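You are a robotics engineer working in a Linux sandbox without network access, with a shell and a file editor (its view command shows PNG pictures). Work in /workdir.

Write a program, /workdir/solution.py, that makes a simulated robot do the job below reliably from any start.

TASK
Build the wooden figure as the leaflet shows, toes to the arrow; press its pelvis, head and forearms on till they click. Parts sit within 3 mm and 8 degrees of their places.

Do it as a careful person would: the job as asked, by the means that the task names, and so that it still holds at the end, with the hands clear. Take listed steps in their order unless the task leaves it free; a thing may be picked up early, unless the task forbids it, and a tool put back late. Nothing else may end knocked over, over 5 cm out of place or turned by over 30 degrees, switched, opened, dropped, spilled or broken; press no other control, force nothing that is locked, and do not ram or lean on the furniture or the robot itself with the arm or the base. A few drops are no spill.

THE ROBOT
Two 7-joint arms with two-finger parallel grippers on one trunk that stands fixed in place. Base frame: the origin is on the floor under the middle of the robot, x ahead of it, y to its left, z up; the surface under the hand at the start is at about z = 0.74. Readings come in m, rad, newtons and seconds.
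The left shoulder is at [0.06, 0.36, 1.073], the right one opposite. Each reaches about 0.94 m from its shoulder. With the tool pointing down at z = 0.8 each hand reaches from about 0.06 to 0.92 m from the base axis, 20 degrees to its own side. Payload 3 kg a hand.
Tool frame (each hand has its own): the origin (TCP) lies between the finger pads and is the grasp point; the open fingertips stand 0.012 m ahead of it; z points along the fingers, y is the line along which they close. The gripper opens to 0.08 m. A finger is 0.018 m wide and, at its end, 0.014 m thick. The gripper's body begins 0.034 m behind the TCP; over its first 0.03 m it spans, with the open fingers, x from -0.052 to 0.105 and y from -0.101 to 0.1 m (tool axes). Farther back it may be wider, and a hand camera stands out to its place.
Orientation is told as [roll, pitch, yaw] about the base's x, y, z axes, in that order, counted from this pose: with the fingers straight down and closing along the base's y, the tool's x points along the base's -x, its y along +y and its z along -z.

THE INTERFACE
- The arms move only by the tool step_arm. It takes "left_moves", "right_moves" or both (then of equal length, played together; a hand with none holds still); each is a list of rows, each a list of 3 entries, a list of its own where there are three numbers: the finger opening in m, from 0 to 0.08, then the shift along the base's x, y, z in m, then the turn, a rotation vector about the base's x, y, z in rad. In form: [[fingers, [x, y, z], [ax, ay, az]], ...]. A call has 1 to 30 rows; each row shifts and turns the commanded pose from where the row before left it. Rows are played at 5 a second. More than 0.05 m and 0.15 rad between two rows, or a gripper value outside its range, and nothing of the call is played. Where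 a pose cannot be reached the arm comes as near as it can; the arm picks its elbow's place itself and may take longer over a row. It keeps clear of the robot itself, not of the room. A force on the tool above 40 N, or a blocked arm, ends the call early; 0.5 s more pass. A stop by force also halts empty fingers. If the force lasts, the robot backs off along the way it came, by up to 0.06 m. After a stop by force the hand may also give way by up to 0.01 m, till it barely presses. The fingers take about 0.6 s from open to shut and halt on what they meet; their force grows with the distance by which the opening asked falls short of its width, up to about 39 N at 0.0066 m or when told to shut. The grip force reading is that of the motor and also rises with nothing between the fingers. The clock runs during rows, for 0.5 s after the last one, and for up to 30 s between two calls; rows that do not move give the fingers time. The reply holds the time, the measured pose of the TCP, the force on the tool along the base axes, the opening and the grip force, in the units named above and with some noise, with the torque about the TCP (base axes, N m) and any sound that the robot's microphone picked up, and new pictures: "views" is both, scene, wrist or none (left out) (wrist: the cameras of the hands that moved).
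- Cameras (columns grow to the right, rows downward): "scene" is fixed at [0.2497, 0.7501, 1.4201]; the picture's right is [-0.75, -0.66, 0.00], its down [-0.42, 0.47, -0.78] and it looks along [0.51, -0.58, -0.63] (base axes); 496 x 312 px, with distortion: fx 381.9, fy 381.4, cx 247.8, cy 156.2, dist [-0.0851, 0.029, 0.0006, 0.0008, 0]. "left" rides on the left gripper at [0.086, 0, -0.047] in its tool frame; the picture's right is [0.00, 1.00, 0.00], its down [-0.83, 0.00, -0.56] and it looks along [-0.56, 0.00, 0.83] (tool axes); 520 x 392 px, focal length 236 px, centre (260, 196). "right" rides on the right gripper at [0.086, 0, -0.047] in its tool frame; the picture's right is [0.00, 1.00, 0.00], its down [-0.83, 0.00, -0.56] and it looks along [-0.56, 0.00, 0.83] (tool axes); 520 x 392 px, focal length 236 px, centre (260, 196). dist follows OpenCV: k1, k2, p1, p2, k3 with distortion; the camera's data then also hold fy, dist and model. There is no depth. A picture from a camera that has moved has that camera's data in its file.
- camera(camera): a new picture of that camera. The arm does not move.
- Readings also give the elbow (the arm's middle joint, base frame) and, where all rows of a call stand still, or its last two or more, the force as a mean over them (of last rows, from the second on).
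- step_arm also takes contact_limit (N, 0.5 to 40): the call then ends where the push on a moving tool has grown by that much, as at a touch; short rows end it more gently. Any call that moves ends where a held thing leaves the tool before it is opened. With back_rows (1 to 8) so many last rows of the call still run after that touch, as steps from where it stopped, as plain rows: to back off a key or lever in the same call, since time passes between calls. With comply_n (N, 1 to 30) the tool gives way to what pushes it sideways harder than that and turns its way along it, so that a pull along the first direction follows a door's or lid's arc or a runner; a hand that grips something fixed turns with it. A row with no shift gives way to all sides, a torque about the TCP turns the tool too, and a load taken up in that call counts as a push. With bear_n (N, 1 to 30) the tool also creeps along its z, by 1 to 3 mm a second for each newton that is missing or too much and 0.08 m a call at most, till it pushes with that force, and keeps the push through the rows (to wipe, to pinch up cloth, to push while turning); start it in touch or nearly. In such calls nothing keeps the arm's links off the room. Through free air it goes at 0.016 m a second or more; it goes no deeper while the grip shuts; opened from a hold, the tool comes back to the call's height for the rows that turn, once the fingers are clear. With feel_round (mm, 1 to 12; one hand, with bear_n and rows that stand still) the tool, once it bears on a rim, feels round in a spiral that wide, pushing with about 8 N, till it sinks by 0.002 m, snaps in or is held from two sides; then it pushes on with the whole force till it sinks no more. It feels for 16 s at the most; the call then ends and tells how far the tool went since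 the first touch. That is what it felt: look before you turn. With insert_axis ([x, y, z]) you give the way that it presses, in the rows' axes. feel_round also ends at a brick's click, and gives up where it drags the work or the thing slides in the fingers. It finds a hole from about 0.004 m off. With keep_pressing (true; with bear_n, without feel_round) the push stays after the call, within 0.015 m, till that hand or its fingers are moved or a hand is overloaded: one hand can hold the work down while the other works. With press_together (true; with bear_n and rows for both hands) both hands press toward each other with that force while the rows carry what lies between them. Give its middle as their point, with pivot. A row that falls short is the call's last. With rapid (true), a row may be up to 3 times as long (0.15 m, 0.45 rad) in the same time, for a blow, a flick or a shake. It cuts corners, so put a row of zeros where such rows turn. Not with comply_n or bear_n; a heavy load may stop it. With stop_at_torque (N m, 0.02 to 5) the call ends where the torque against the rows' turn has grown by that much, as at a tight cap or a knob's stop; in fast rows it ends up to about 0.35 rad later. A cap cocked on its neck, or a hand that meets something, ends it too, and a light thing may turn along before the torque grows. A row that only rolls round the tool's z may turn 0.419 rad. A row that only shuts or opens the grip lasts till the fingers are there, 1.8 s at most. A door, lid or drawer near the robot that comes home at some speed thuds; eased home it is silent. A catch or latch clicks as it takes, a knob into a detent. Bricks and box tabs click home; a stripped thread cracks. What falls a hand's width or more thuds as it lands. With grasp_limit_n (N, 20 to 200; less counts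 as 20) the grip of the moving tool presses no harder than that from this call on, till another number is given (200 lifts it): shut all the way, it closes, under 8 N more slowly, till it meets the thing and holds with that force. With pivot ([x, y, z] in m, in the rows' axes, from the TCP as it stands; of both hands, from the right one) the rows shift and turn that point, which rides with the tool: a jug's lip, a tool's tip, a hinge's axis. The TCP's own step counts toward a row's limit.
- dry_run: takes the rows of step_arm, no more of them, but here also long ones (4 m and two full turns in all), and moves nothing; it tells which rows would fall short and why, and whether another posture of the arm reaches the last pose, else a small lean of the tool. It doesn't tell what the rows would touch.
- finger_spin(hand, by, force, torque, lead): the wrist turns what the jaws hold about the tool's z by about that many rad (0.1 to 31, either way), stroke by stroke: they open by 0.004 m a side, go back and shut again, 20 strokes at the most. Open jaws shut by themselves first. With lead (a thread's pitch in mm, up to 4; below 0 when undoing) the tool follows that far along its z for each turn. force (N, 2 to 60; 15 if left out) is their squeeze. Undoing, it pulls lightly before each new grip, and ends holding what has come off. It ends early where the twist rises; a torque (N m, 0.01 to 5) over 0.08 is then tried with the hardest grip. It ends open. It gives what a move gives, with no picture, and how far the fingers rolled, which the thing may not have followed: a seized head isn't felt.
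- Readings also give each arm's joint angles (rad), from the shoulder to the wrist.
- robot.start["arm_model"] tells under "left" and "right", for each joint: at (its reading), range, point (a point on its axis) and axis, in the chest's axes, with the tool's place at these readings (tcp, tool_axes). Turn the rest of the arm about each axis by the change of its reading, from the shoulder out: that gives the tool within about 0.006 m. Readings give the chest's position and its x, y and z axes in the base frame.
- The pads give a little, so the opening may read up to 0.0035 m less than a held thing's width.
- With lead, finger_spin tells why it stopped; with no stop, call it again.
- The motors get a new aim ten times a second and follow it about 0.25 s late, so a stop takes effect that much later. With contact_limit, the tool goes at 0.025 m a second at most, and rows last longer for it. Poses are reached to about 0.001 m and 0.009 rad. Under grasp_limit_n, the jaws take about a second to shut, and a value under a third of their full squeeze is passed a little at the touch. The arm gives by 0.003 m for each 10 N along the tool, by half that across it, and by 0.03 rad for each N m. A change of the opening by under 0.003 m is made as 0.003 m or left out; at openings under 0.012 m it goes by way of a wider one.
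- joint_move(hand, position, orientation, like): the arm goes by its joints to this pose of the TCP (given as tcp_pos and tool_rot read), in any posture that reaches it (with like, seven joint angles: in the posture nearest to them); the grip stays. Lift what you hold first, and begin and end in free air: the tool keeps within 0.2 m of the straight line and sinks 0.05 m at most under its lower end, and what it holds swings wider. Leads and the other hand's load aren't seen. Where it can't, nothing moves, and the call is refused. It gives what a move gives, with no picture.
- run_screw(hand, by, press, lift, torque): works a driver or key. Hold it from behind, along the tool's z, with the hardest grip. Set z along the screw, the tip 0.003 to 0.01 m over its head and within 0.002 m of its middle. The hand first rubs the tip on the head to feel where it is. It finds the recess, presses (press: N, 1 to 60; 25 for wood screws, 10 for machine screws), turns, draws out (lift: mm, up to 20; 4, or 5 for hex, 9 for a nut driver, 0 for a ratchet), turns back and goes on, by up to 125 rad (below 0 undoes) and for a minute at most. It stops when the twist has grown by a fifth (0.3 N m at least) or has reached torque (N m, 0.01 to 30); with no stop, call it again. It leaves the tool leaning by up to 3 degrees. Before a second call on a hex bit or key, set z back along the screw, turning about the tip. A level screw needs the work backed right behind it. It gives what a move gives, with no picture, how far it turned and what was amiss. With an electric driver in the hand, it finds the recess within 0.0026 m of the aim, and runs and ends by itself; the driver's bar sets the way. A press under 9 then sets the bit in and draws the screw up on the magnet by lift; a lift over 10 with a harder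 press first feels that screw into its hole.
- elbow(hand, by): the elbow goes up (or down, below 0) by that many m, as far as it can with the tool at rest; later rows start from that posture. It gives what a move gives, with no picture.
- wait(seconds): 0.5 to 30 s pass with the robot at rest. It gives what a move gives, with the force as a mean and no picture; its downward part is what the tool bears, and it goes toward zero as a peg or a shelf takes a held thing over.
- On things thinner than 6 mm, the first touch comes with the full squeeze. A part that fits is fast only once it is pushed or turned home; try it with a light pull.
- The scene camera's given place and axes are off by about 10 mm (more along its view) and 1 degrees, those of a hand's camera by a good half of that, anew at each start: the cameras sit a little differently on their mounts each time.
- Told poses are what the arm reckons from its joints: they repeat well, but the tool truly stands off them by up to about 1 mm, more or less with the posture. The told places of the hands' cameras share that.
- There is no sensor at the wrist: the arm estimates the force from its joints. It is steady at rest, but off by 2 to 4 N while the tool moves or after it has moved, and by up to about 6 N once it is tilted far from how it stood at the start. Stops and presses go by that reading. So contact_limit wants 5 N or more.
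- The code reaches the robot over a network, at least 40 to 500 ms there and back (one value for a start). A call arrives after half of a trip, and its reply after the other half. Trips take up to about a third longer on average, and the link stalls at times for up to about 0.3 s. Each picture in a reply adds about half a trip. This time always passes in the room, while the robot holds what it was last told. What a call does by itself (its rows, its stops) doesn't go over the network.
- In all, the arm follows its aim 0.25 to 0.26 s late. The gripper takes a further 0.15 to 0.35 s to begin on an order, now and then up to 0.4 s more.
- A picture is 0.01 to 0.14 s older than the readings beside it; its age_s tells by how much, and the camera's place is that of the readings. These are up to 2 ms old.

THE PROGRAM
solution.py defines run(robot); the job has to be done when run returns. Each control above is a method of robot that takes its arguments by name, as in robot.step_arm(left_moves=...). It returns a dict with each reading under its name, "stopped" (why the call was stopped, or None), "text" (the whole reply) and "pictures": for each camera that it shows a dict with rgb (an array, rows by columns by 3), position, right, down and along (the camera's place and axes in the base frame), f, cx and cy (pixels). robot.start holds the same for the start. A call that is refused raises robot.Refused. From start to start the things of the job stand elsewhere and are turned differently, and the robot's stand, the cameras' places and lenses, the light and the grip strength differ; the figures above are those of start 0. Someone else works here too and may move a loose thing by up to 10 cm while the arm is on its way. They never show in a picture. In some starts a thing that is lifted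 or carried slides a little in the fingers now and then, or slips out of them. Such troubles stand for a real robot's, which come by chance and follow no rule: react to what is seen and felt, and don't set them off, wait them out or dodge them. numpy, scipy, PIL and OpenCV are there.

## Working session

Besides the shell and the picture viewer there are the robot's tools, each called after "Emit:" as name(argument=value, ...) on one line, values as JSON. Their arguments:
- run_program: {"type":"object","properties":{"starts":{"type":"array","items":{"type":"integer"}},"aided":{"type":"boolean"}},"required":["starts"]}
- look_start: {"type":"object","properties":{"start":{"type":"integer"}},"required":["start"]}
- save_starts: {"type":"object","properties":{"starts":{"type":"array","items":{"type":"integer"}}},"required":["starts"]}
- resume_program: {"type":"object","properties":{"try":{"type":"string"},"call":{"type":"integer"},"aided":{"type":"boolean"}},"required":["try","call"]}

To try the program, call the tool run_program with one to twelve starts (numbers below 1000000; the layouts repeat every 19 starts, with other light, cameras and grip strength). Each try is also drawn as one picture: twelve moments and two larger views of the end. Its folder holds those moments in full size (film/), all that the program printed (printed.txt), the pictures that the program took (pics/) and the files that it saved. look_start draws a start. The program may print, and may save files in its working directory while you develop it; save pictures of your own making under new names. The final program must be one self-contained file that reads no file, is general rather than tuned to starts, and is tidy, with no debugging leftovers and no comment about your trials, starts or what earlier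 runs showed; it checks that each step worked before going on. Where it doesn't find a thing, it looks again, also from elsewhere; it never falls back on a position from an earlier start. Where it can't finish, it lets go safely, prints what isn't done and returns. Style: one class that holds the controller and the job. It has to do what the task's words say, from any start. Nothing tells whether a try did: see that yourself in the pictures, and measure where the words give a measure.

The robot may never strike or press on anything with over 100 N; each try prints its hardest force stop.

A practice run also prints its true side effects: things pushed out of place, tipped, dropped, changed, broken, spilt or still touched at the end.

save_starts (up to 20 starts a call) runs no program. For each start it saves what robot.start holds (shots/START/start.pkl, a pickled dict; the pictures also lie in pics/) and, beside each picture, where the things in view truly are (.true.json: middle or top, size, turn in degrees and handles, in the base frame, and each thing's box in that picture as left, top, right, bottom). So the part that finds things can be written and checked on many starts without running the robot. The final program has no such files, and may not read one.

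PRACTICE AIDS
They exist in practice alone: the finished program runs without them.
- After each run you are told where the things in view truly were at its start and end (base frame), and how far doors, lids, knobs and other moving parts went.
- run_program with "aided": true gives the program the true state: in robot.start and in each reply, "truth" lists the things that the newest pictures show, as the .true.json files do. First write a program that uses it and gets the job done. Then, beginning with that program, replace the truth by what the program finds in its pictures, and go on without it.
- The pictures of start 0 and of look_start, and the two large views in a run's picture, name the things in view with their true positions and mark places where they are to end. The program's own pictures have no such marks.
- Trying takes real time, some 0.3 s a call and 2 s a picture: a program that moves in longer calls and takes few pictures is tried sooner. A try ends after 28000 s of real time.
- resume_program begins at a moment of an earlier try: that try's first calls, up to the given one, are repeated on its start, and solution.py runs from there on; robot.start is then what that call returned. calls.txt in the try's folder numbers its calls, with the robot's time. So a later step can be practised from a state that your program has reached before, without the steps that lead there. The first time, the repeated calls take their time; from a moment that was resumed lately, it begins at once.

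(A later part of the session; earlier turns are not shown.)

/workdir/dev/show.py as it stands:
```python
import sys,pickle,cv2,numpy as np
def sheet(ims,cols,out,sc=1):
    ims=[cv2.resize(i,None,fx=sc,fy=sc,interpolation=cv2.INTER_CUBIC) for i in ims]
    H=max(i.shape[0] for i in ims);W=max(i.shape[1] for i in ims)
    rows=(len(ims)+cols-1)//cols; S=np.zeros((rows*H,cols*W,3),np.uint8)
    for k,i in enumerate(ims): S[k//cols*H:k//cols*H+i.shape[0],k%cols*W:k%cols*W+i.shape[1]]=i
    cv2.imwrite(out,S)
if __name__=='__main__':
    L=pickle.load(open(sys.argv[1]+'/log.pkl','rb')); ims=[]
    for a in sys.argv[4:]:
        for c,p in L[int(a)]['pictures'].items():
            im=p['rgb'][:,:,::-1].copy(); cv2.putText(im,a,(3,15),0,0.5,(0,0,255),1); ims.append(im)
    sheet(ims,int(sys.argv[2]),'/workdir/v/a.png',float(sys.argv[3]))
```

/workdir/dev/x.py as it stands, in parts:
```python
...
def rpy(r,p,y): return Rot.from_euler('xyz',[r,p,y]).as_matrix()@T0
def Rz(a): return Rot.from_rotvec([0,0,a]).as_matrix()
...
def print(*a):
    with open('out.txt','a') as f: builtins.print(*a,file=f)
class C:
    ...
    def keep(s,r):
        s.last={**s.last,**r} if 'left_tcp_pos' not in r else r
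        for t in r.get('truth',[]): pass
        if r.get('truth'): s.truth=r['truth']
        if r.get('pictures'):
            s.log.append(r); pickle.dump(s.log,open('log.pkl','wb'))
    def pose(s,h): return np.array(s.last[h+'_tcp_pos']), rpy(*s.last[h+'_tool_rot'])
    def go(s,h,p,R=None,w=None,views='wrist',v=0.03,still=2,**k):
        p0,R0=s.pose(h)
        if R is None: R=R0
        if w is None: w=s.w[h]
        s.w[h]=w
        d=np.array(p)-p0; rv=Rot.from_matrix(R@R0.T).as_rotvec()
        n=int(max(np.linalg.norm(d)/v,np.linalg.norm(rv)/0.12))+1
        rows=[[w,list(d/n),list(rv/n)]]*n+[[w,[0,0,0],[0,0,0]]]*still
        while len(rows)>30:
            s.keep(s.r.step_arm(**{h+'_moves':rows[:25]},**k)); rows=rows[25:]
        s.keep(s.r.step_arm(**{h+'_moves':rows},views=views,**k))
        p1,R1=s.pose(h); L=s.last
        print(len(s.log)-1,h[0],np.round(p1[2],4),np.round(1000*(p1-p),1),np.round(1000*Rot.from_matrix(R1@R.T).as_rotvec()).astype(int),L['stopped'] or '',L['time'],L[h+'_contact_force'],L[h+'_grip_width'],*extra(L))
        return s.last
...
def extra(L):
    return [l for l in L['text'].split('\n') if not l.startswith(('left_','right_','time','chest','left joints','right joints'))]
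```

```bash
cd /workdir; tail -n +22 runs/005*/out.txt | cut -c1-260
```

```text
19 l 0.9047 [ 0.3  0.1 -0.3] [-6  2 -3]  57.2 [-0.8, 0.2, -0.4] 0.0499
20 l 0.9049 [ 0.2  0.  -0.1] [ 1 -3 -3]  58.6 [-1.0, 0.4, -0.5] 0.0499
[-1.0, 0.5, -0.4]
21 grip 0.0329 22.0 [-0.2, -0.9, -0.3] None []
22 l 0.9253 [-0.9  0.6  0.3] [3 0 5]  64.9 [-1.7, 0.7, -7.7] 0.0329
[-1.7, 0.7, -7.8] (array([ 0.706, -0.038,  0.852]), np.float64(-1.2915436464758039), {'name': 'figure base', 'centre': [0.706, -0.038, 0.852], 'size': [0.136, 0.136, 0.184], 'yaw': -74.0, 'tilt': 0, 'foot_top_z': [0.76, 0.944]})
23 l 0.9049 [0.7 0.  4.9] [ 2  1 -1] stopped in row 8 (left hand): the force on the tool changed by as much as was asked; the commanded pose now lies on the row's line, as far along as the tool got 69.4 [0.4, 0.0, -5.5] 0.0329 stopped in row 8 (left hand): the
24 grip 0.0499 0.0 [0.2, -0.5, 0.3] None []
25 l 1.0006 [-0.1  0.1  0.6] [ 0  1 -1]  73.6 [-1.2, -0.1, 0.0] 0.0499
base [ 0.707 -0.039  0.832] -1.2915436464758039
25 r 0.9905 [ 0.2 -0.6  0.5] [ 1 -2 -4]  77.5 [0.9, 0.2, 2.9] 0.0799
25 r 1.0496 [-0.9  0.3 -0.4] [-5  2  3]  80.3 [0.9, 1.3, 2.4] 0.0799
26 l 0.9999 [ 0.4  0.3 -0.1] [ 0 -3  0]  83.2 [-0.6, 0.3, -0.5] 0.0398
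{'name': 'figure foot', 'centre': [0.622, 0.169, 0.747], 'size': [0.02, 0.045, 0.015], 'yaw': -160.0, 'tilt': 0, 'foot_top_z': [0.74, 0.755]}
27 l 0.804 [0.1 0.3 0. ] [1 3 2]  86.7 [-0.3, 0.4, 0.2] 0.0398
27 l 0.7629 [ 0.8 -0.3  8.9] [-1  7  0] stopped in row 4 (left hand): the force on the tool passed its limit at 40 N (the readings are from after the stop); the commanded pose is now the measured one 88.3 [-2.1, 1.0, 2.5] 0.0398 stops so far: 1, the hardest at
28 l 0.7613 [ 1.7 -0.1  7.3] [-17  21  -1]  89.7 [-1.9, 2.5, 15.0] 0.0398 stops so far: 1, the hardest at 40 N
29 grip 0.018 22.0 [-1.6, 2.0, 15.9] None ['stops so far: 1, the hardest at 40 N']
30 l 0.9918 [-2.2  0.2 -8.2] [ 21 -22   2]  95.3 [-1.6, -0.1, 0.4] 0.018 stops so far: 1, the hardest at 40 N
30 l 0.9544 [-0.3 -0.6  0.4] [-5 -5 -4]  100.9 [-0.1, 0.8, 1.3] 0.018 stops so far: 1, the hardest at 40 N
31 r 0.9894 [-0.1  0.1 -0.6] [ 0 -1  3]  104.1 [0.4, 0.6, 2.4] 0.0799 stops so far: 1, the hardest at 40 N
31 l 0.9539 [ 0.  -0.1 -0.1] [ 6 -3  3]  107.4 [0.2, -0.1, -1.2] 0.018 stops so far: 1, the hardest at 40 N
32 cam right
32 r 1.0508 [-0.2 -0.6  0.8] [-1  0 -4]  111.1 [1.1, 2.1, 3.0] 0.0799 stops so far: 1, the hardest at 40 N
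32 l 0.9902 [-0.6 -0.4  0.2] [-2 -5  3]  113.9 [-0.8, 0.9, -0.8] 0.018 stops so far: 1, the hardest at 40 N
32 l 0.9417 [-0.1  0.1 -0.3] [2 3 4]  115.5 [-1.1, -0.1, -0.6] 0.018 stops so far: 1, the hardest at 40 N
33 l 0.9416 [-0.1  0.2 -0.4] [ 2  3 -5]  117.0 [-0.7, 0.2, -0.6] 0.018 stops so far: 1, the hardest at 40 N
34 l 0.9005 [-0.5  0.1  0.5] [-2 -5  4]  120.6 [-2.3, 0.2, 0.9] 0.018 stops so far: 1, the hardest at 40 N
35 grip 0.03 0.1 [-1.1, 0.1, 0.5] None ['stops so far: 1, the hardest at 40 N']
36 l 1.0004 [0.2 0.1 0.4] [-4  6  4]  124.8 [0.4, 0.2, 0.6] 0.03 stops so far: 1, the hardest at 40 N
{'name': 'figure foot', 'centre': [0.7, -0.059, 0.769], 'size': [0.02, 0.045, 0.015], 'yaw': -58.0, 'tilt': 0, 'foot_top_z': [0.762, 0.777]} {'name': 'figure base', 'centre': [0.707, -0.039, 0.832], 'size': [0.136, 0.136, 0.184], 'yaw': -74.0, 'tilt': 0, 'foot
36 r 1.0496 [-0.3  0.1 -0.4] [-1  0 -4]  126.4 [2.0, 0.8, 1.2] 0.0799 stops so far: 1, the hardest at 40 N
37 l 0.9999 [-0.2  0.3 -0.1] [ 2  2 -2]  129.2 [-0.3, -0.3, 0.6] 0.0401 stops so far: 1, the hardest at 40 N
{'name': 'figure shin', 'centre': [0.564, 0.124, 0.769], 'size': [0.02, 0.02, 0.058], 'yaw': -179.0, 'tilt': 0, 'foot_top_z': [0.74, 0.798]}
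38 l 0.8297 [-0.4  0.1 -0.3] [ 2  2 -2]  131.8 [-0.6, 0.7, -0.3] 0.0401 stops so far: 1, the hardest at 40 N
38 l 0.781 [0.4 0.1 1. ] [-5 -5 -2]  133.6 [0.0, 0.2, -0.7] 0.0401 stops so far: 1, the hardest at 40 N
39 l 0.7801 [ 0.  -0.1  0.1] [ 2  2 -2]  135.1 [0.0, 1.0, -0.7] 0.0401 stops so far: 1, the hardest at 40 N
40 grip 0.0197 22.0 [0.1, 1.1, -0.7] None ['stops so far: 1, the hardest at 40 N']
41 l 0.9997 [-0.6 -0.1 -0.3] [ 0 -2  0]  140.3 [-1.1, -0.3, -1.0] 0.0197 stops so far: 1, the hardest at 40 N
41 l 0.9801 [0.2 0.2 0.1] [ 1 -3 -3]  143.8 [-0.4, 0.4, -0.3] 0.0197 stops so far: 1, the hardest at 40 N
42 r 0.9896 [ 0.1  0.5 -0.4] [ 3 -2  6]  147.2 [0.2, 0.7, 1.2] 0.0799 stops so far: 1, the hardest at 40 N
42 l 0.9803 [ 0.  -1.   0.3] [ 3  1 10]  150.4 [-0.5, 0.3, -0.4] 0.0197 stops so far: 1, the hardest at 40 N
43 cam right
43 r 1.0495 [ 0.4 -0.3 -0.5] [-1 -2 -5]  154.1 [1.1, 1.0, 2.8] 0.0799 stops so far: 1, the hardest at 40 N
43 l 0.9893 [ 0.5  0.5 -0.7] [-2  1 -5]  156.9 [-0.6, 1.0, -0.3] 0.0197 stops so far: 1, the hardest at 40 N
43 l 0.968 [-0.4  0.2 -0. ] [-2  1 -5]  158.3 [0.4, 0.3, -0.2] 0.0197 stops so far: 1, the hardest at 40 N
44 l 0.9681 [-0.5  0.1  0.1] [ 3 -4  4]  159.8 [0.4, 0.1, -0.1] 0.0197 stops so far: 1, the hardest at 40 N
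45 l 0.9155 [-0.1 -0.  15.5] [ 4 -3  4] stopped in row 16 (left hand): the force on the tool changed by as much as was asked; the commanded pose now lies on the row's line, as far along as the tool got 164.0 [0.5, 0.7, 0.1] 0.0197 stops so far: 1, the hardest 
46 grip 0.0293 0.1 [0.4, -1.8, 1.0] None ['stops so far: 1, the hardest at 40 N']
47 l 0.999 [ 0.6  1.2 -1. ] [-1  3  4]  168.3 [-0.9, 0.7, -0.5] 0.0298 stops so far: 1, the hardest at 40 N
{'name': 'figure shin', 'centre': [0.711, -0.052, 0.806], 'size': [0.02, 0.02, 0.058], 'yaw': -149.0, 'tilt': 0, 'foot_top_z': [0.777, 0.835]} {'name': 'figure base', 'centre': [0.707, -0.039, 0.832], 'size': [0.136, 0.136, 0.184], 'yaw': -74.0, 'tilt': 0, 'fo
47 r 1.0497 [ 0.1  0.  -0.3] [-1 -2 -5]  169.9 [2.4, 0.9, 2.8] 0.0799 stops so far: 1, the hardest at 40 N
48 l 0.9995 [-0.9  0.3 -0.5] [-3  5 -2]  172.1 [-0.5, -0.5, -0.2] 0.0398 stops so far: 1, the hardest at 40 N
{'name': 'knee ball', 'centre': [0.644, 0.079, 0.747], 'size': [0.018, 0.018, 0.014], 'yaw': 31.0, 'tilt': 0, 'foot_top_z': [0.74, 0.754]}
49 l 0.8034 [ 0.  -0.1 -0.1] [-2 -4 -2]  174.9 [-0.7, -0.7, -0.1] 0.0398 stops so far: 1, the hardest at 40 N
49 l 0.7538 [0.6 0.3 0.3] [3 2 0]  176.8 [0.1, 0.8, -0.1] 0.0398 stops so far: 1, the hardest at 40 N
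50 l 0.7541 [-0.1 -0.3  0.6] [3 2 0]  178.2 [0.0, 0.5, -0.2] 0.0398 stops so far: 1, the hardest at 40 N
51 grip 0.0156 21.3 [0.0, 0.6, -0.3] None ['stops so far: 1, the hardest at 40 N']
52 l 1.0 [0.4 0.2 0. ] [-5  0  0]  183.6 [0.5, 1.9, -1.1] 0.0156 stops so far: 1, the hardest at 40 N
52 l 0.9529 [-0.7  0.4 -0.6] [ 0  0 -6]  187.2 [0.6, 1.2, -0.3] 0.0156 stops so far: 1, the hardest at 40 N
53 r 0.9906 [-0.5  0.3  0.6] [-3  1 -4]  190.4 [1.0, -0.1, 1.2] 0.0799 stops so far: 1, the hardest at 40 N
53 l 0.9534 [ 0.5 -0.3 -0.1] [ 1 -3 -5]  193.6 [-1.3, -0.1, -1.7] 0.0156 stops so far: 1, the hardest at 40 N
54 cam right
54 r 1.0486 [ 0.7  0.4 -1.4] [ 6  3 -4]  197.3 [2.7, 2.3, 1.1] 0.0799 stops so far: 1, the hardest at 40 N
54 l 0.9897 [-1.2 -0.1 -0.3] [-2  2 -2]  200.1 [-0.9, 1.8, -0.8] 0.0154 stops so far: 1, the hardest at 40 N
54 l 0.9416 [0.5 0.3 0.1] [-2  2 -2]  201.8 [0.6, 0.7, 0.0] 0.0154 stops so far: 1, the hardest at 40 N
55 l 0.9416 [ 0.  -0.   0.1] [ 3 -3  6]  203.2 [0.4, 0.8, -0.1] 0.0154 stops so far: 1, the hardest at 40 N
56 l 0.9362 [-0.2 -0.2 36.2] [ 3 -3  6] stopped in row 3 (left hand): the force on the tool changed by as much as was asked; the commanded pose now lies on the row's line, as far along as the tool got 204.8 [0.1, 1.1, 0.3] 0.0154 stops so far: 1, the hardest a
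57 grip 0.0305 0.0 [0.6, 0.9, 0.0] None ['stops so far: 1, the hardest at 40 N']
58 l 1.0 [0.  0.1 0. ] [ 0  5 -3]  208.8 [0.1, 0.5, -0.8] 0.0305 stops so far: 1, the hardest at 40 N
{'name': 'knee ball', 'centre': [0.711, -0.052, 0.842], 'size': [0.018, 0.018, 0.014], 'yaw': 30.0, 'tilt': 0, 'foot_top_z': [0.835, 0.849]} {'name': 'figure base', 'centre': [0.707, -0.039, 0.832], 'size': [0.136, 0.136, 0.184], 'yaw': -74.0, 'tilt': 0, 'foot
58 r 1.0496 [ 0.3 -0.4 -0.4] [-1 -3 -3]  210.4 [2.7, 1.7, 2.6] 0.0799 stops so far: 1, the hardest at 40 N
59 l 1.0001 [-0.6  0.1  0.1] [ 0 -7  3]  213.0 [0.8, 0.4, -1.0] 0.0403 stops so far: 1, the hardest at 40 N
{'name': 'figure thigh', 'centre': [0.551, 0.073, 0.769], 'size': [0.024, 0.024, 0.058], 'yaw': 132.0, 'tilt': 0, 'foot_top_z': [0.74, 0.798]}
60 l 0.8301 [ 0.3 -0.2  0.1] [ 3  0 -3]  215.6 [-0.6, 0.7, -0.4] 0.0403 stops so far: 1, the hardest at 40 N
60 l 0.7808 [ 0.1 -0.1  0.8] [-2  7 -3]  217.4 [-0.4, 0.7, 0.4] 0.0403 stops so far: 1, the hardest at 40 N
61 l 0.7796 [ 0.1  0.1 -0.4] [3 0 5]  218.8 [-0.6, 0.7, 0.5] 0.0403 stops so far: 1, the hardest at 40 N
62 grip 0.0238 21.8 [-0.6, 1.1, 0.2] None ['stops so far: 1, the hardest at 40 N']
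63 l 1.0009 [0.1 0.3 0.9] [ 0 -2 -3]  223.9 [-1.3, 0.3, -1.0] 0.0238 stops so far: 1, the hardest at 40 N
63 l 0.9792 [-0.3 -0.1 -0.8] [-4  1  6]  227.5 [-0.9, 0.8, -1.3] 0.0238 stops so far: 1, the hardest at 40 N
64 r 0.9897 [-0.6 -0.  -0.3] [-2  0  4]  230.7 [1.9, 1.6, 1.3] 0.0799 stops so far: 1, the hardest at 40 N
64 l 0.98 [0.3 0.6 0. ] [-2  0  4]  233.9 [-1.3, -0.1, -0.6] 0.0238 stops so far: 1, the hardest at 40 N
65 cam right
65 r 1.05 [1.  0.3 0. ] [ 3  1 -2]  237.7 [-0.5, 2.6, 1.2] 0.0799 stops so far: 1, the hardest at 40 N
65 l 0.9898 [ 0.4 -0.3 -0.2] [2 3 6]  240.5 [0.1, 0.5, -0.3] 0.0238 stops so far: 1, the hardest at 40 N
65 l 0.9678 [ 0.   0.3 -0.2] [-4 -3 -3]  241.9 [-0.3, 0.8, -0.2] 0.0238 stops so far: 1, the hardest at 40 N
66 l 0.9681 [ 0.1 -0.2  0.1] [2 3 6]  243.4 [0.0, 0.4, -0.5] 0.0238 stops so far: 1, the hardest at 40 N
67 l 0.9348 [ 0.1 -0.1 34.8] [ 2  4 -3] stopped in row 11 (left hand): the force on the tool changed by as much as was asked; the commanded pose now lies on the row's line, as far along as the tool got 246.7 [-0.3, 0.6, 0.3] 0.0238 stops so far: 1, the hardest
68 grip 0.029 0.1 [0.4, -2.2, 1.7] None ['stops so far: 1, the hardest at 40 N']
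69 l 0.9991 [-0.1  1.2 -0.9] [ 2  3 -3]  250.9 [0.3, 1.1, -1.3] 0.0298 stops so far: 1, the hardest at 40 N
{'name': 'figure thigh', 'centre': [0.711, -0.052, 0.878], 'size': [0.024, 0.024, 0.058], 'yaw': 114.0, 'tilt': 0, 'foot_top_z': [0.849, 0.907]} {'name': 'figure base', 'centre': [0.707, -0.039, 0.832], 'size': [0.136, 0.136, 0.184], 'yaw': -74.0, 'tilt': 0, '
```

```bash
cd /workdir; python3 - <<'E'
s=open('dev/x.py').read()
s=s.replace("'right joints'))]","'right joints','stop'))]").replace("L['stopped'] or ''","(L['stopped'] or '')[:70]")
open('dev/x.py','w').write(s)
E
python3 dev/show.py runs/005_start5 4 1 30 31 32 33 41 42 43 44 52 53 54 55 63 64 65 69
```

```text
(no output)
```

View /workdir/v/a.png

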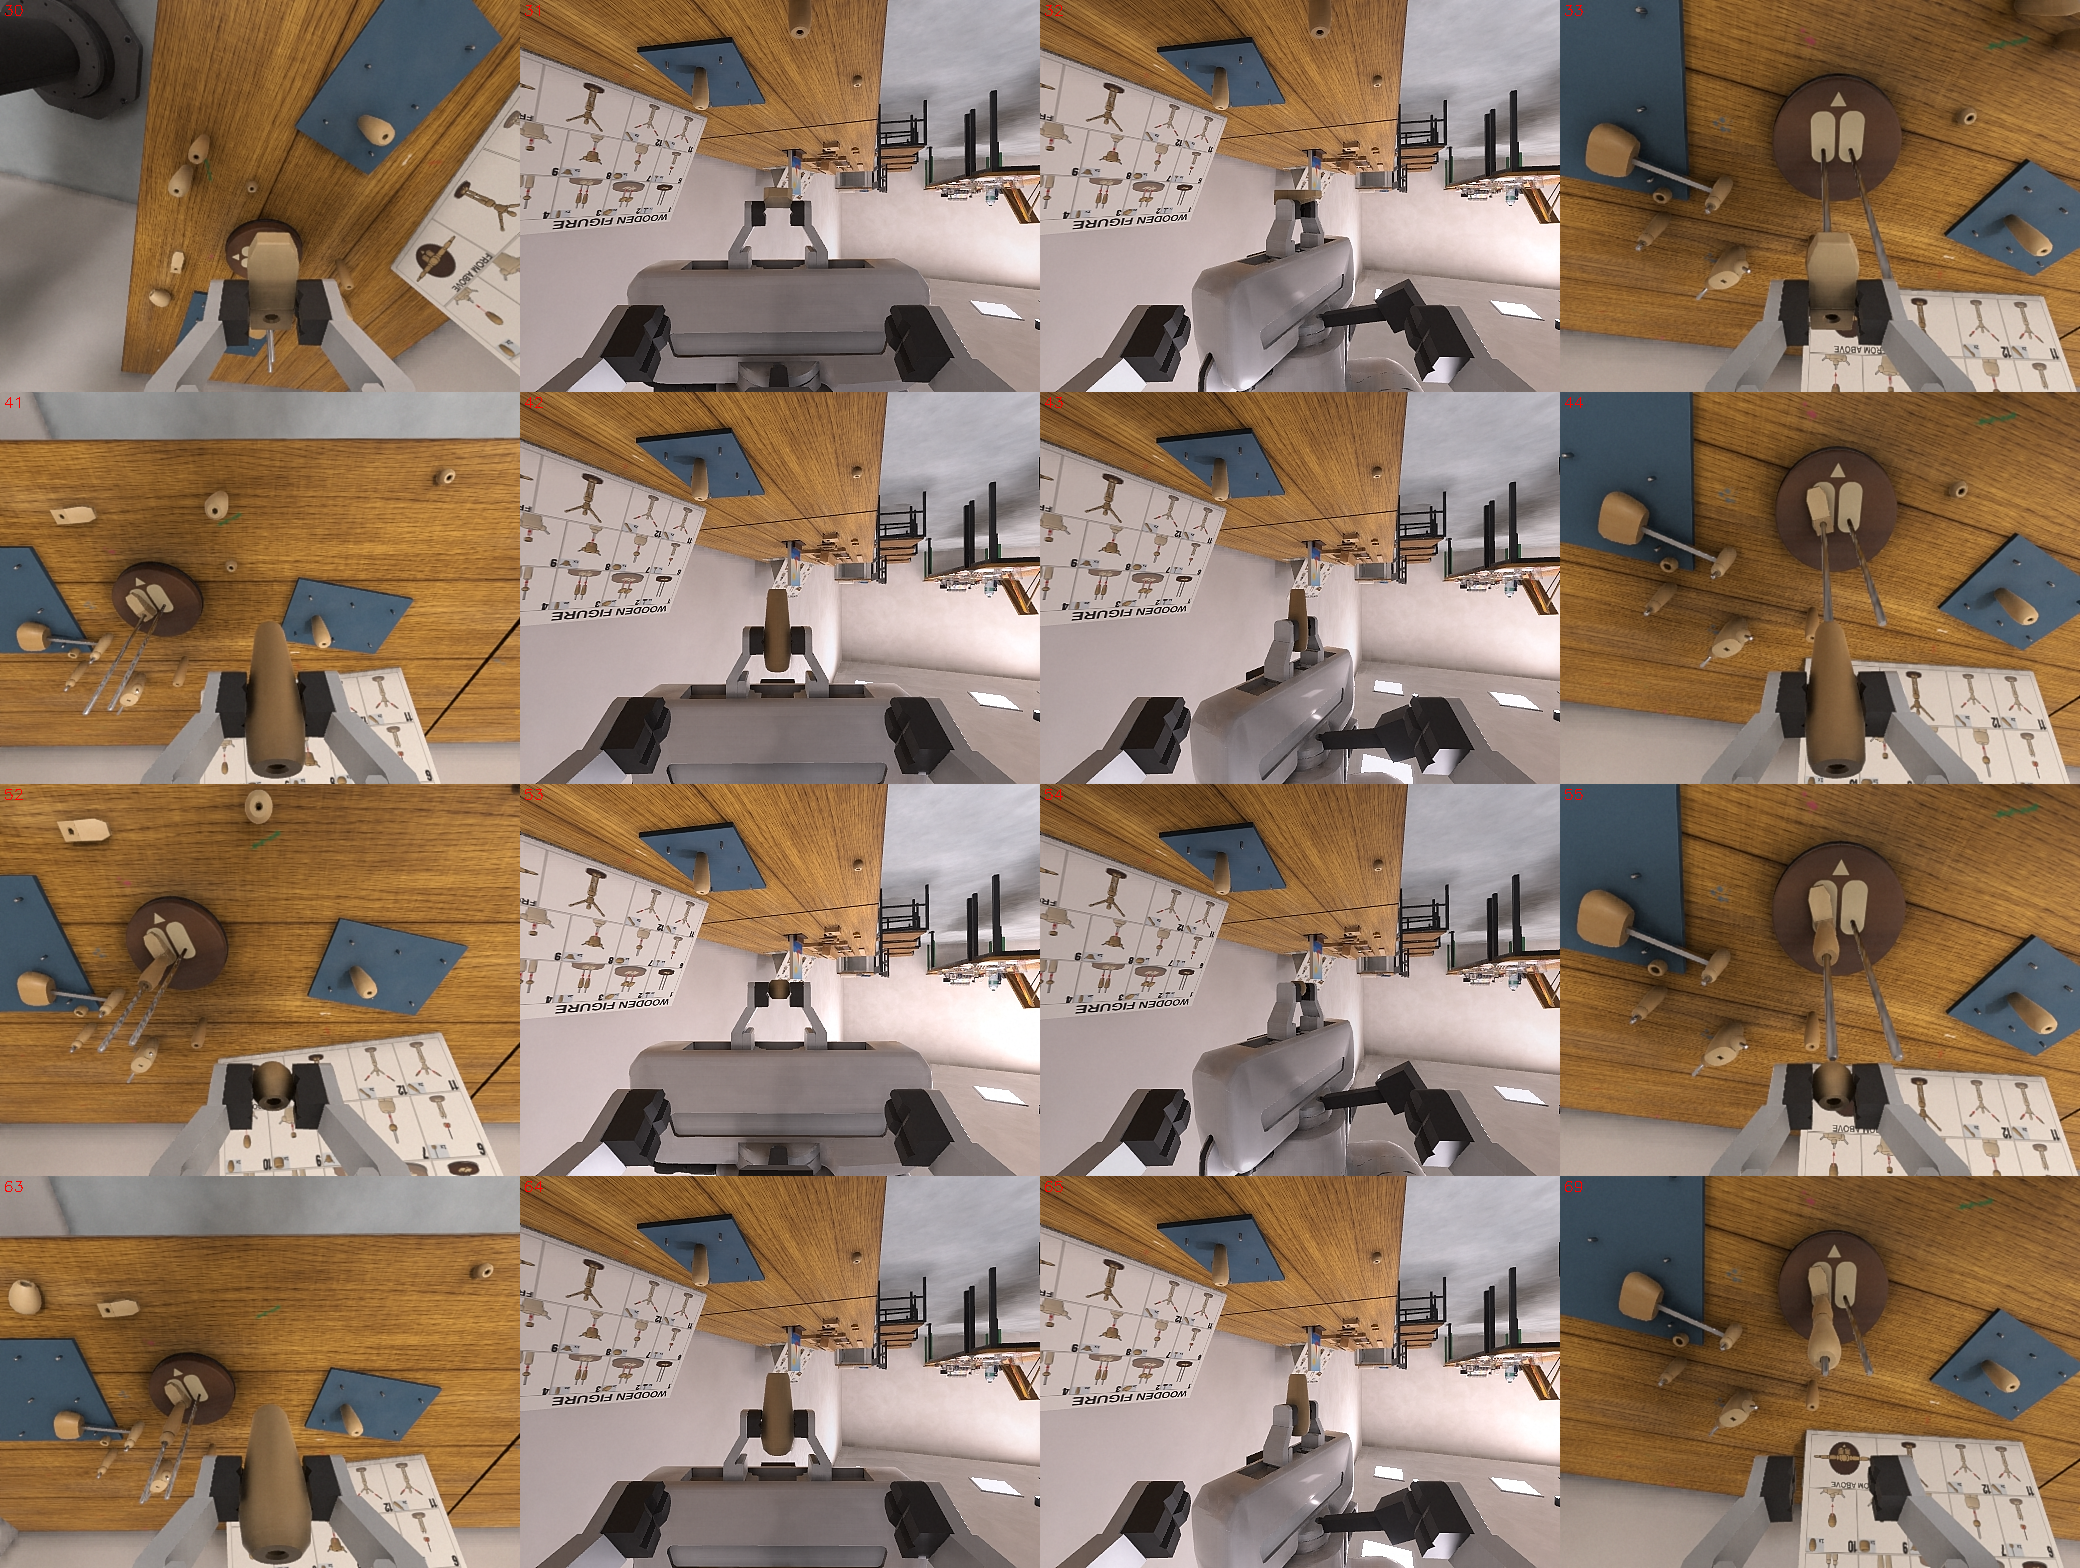

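```bash
cd /workdir
cat > solution.py <<'E'
import sys; sys.path.insert(0,'/workdir/dev')
from x import *
S=[((0.45,0.38,1.03),(0,0.45,0)),((0.48,0.25,1.0),(0,-0.1,-0.4)),((0.50,0.14,1.03),(0.25,0.3,0.7)),((0.66,0.12,1.02),(0,0.35,-0.3)),((0.78,0.18,1.05),(0.1,0,0)),((0.76,0.42,1.05),(-0.3,0.2,-0.8)),((0.62,0.28,1.10),(0,0.5,0.4)),((0.60,0.45,1.03),(0.1,0.1,0))]
def run(robot):
    c=C(robot)
    for k in range(8):
        tg={}
        p,a=S[k]; tg['left']=(np.array(p),rpy(*a))
        p,a=S[(k+3)%8]; tg['right']=(np.array(p)*[1,-1,1],rpy(-a[0],a[1],-a[2]))
        mv={};n=1
        for h,(p,R) in tg.items():
            p0,R0=c.pose(h); mv[h]=(p-p0,Rot.from_matrix(R@R0.T).as_rotvec()); n=max(n,int(max(np.linalg.norm(mv[h][0])/0.04,np.linalg.norm(mv[h][1])/0.13))+1)
        c.keep(robot.step_arm(views='wrist',**{h+'_moves':[[0.08,list(d/n),list(r/n)]]*n+[[0.08,[0,0,0],[0,0,0]]]*2 for h,(d,r) in mv.items()}))
        print(k,[np.round(1000*(c.pose(h)[0]-tg[h][0])) for h in tg],extra(c.last))
E
```

```text
(no output)
```

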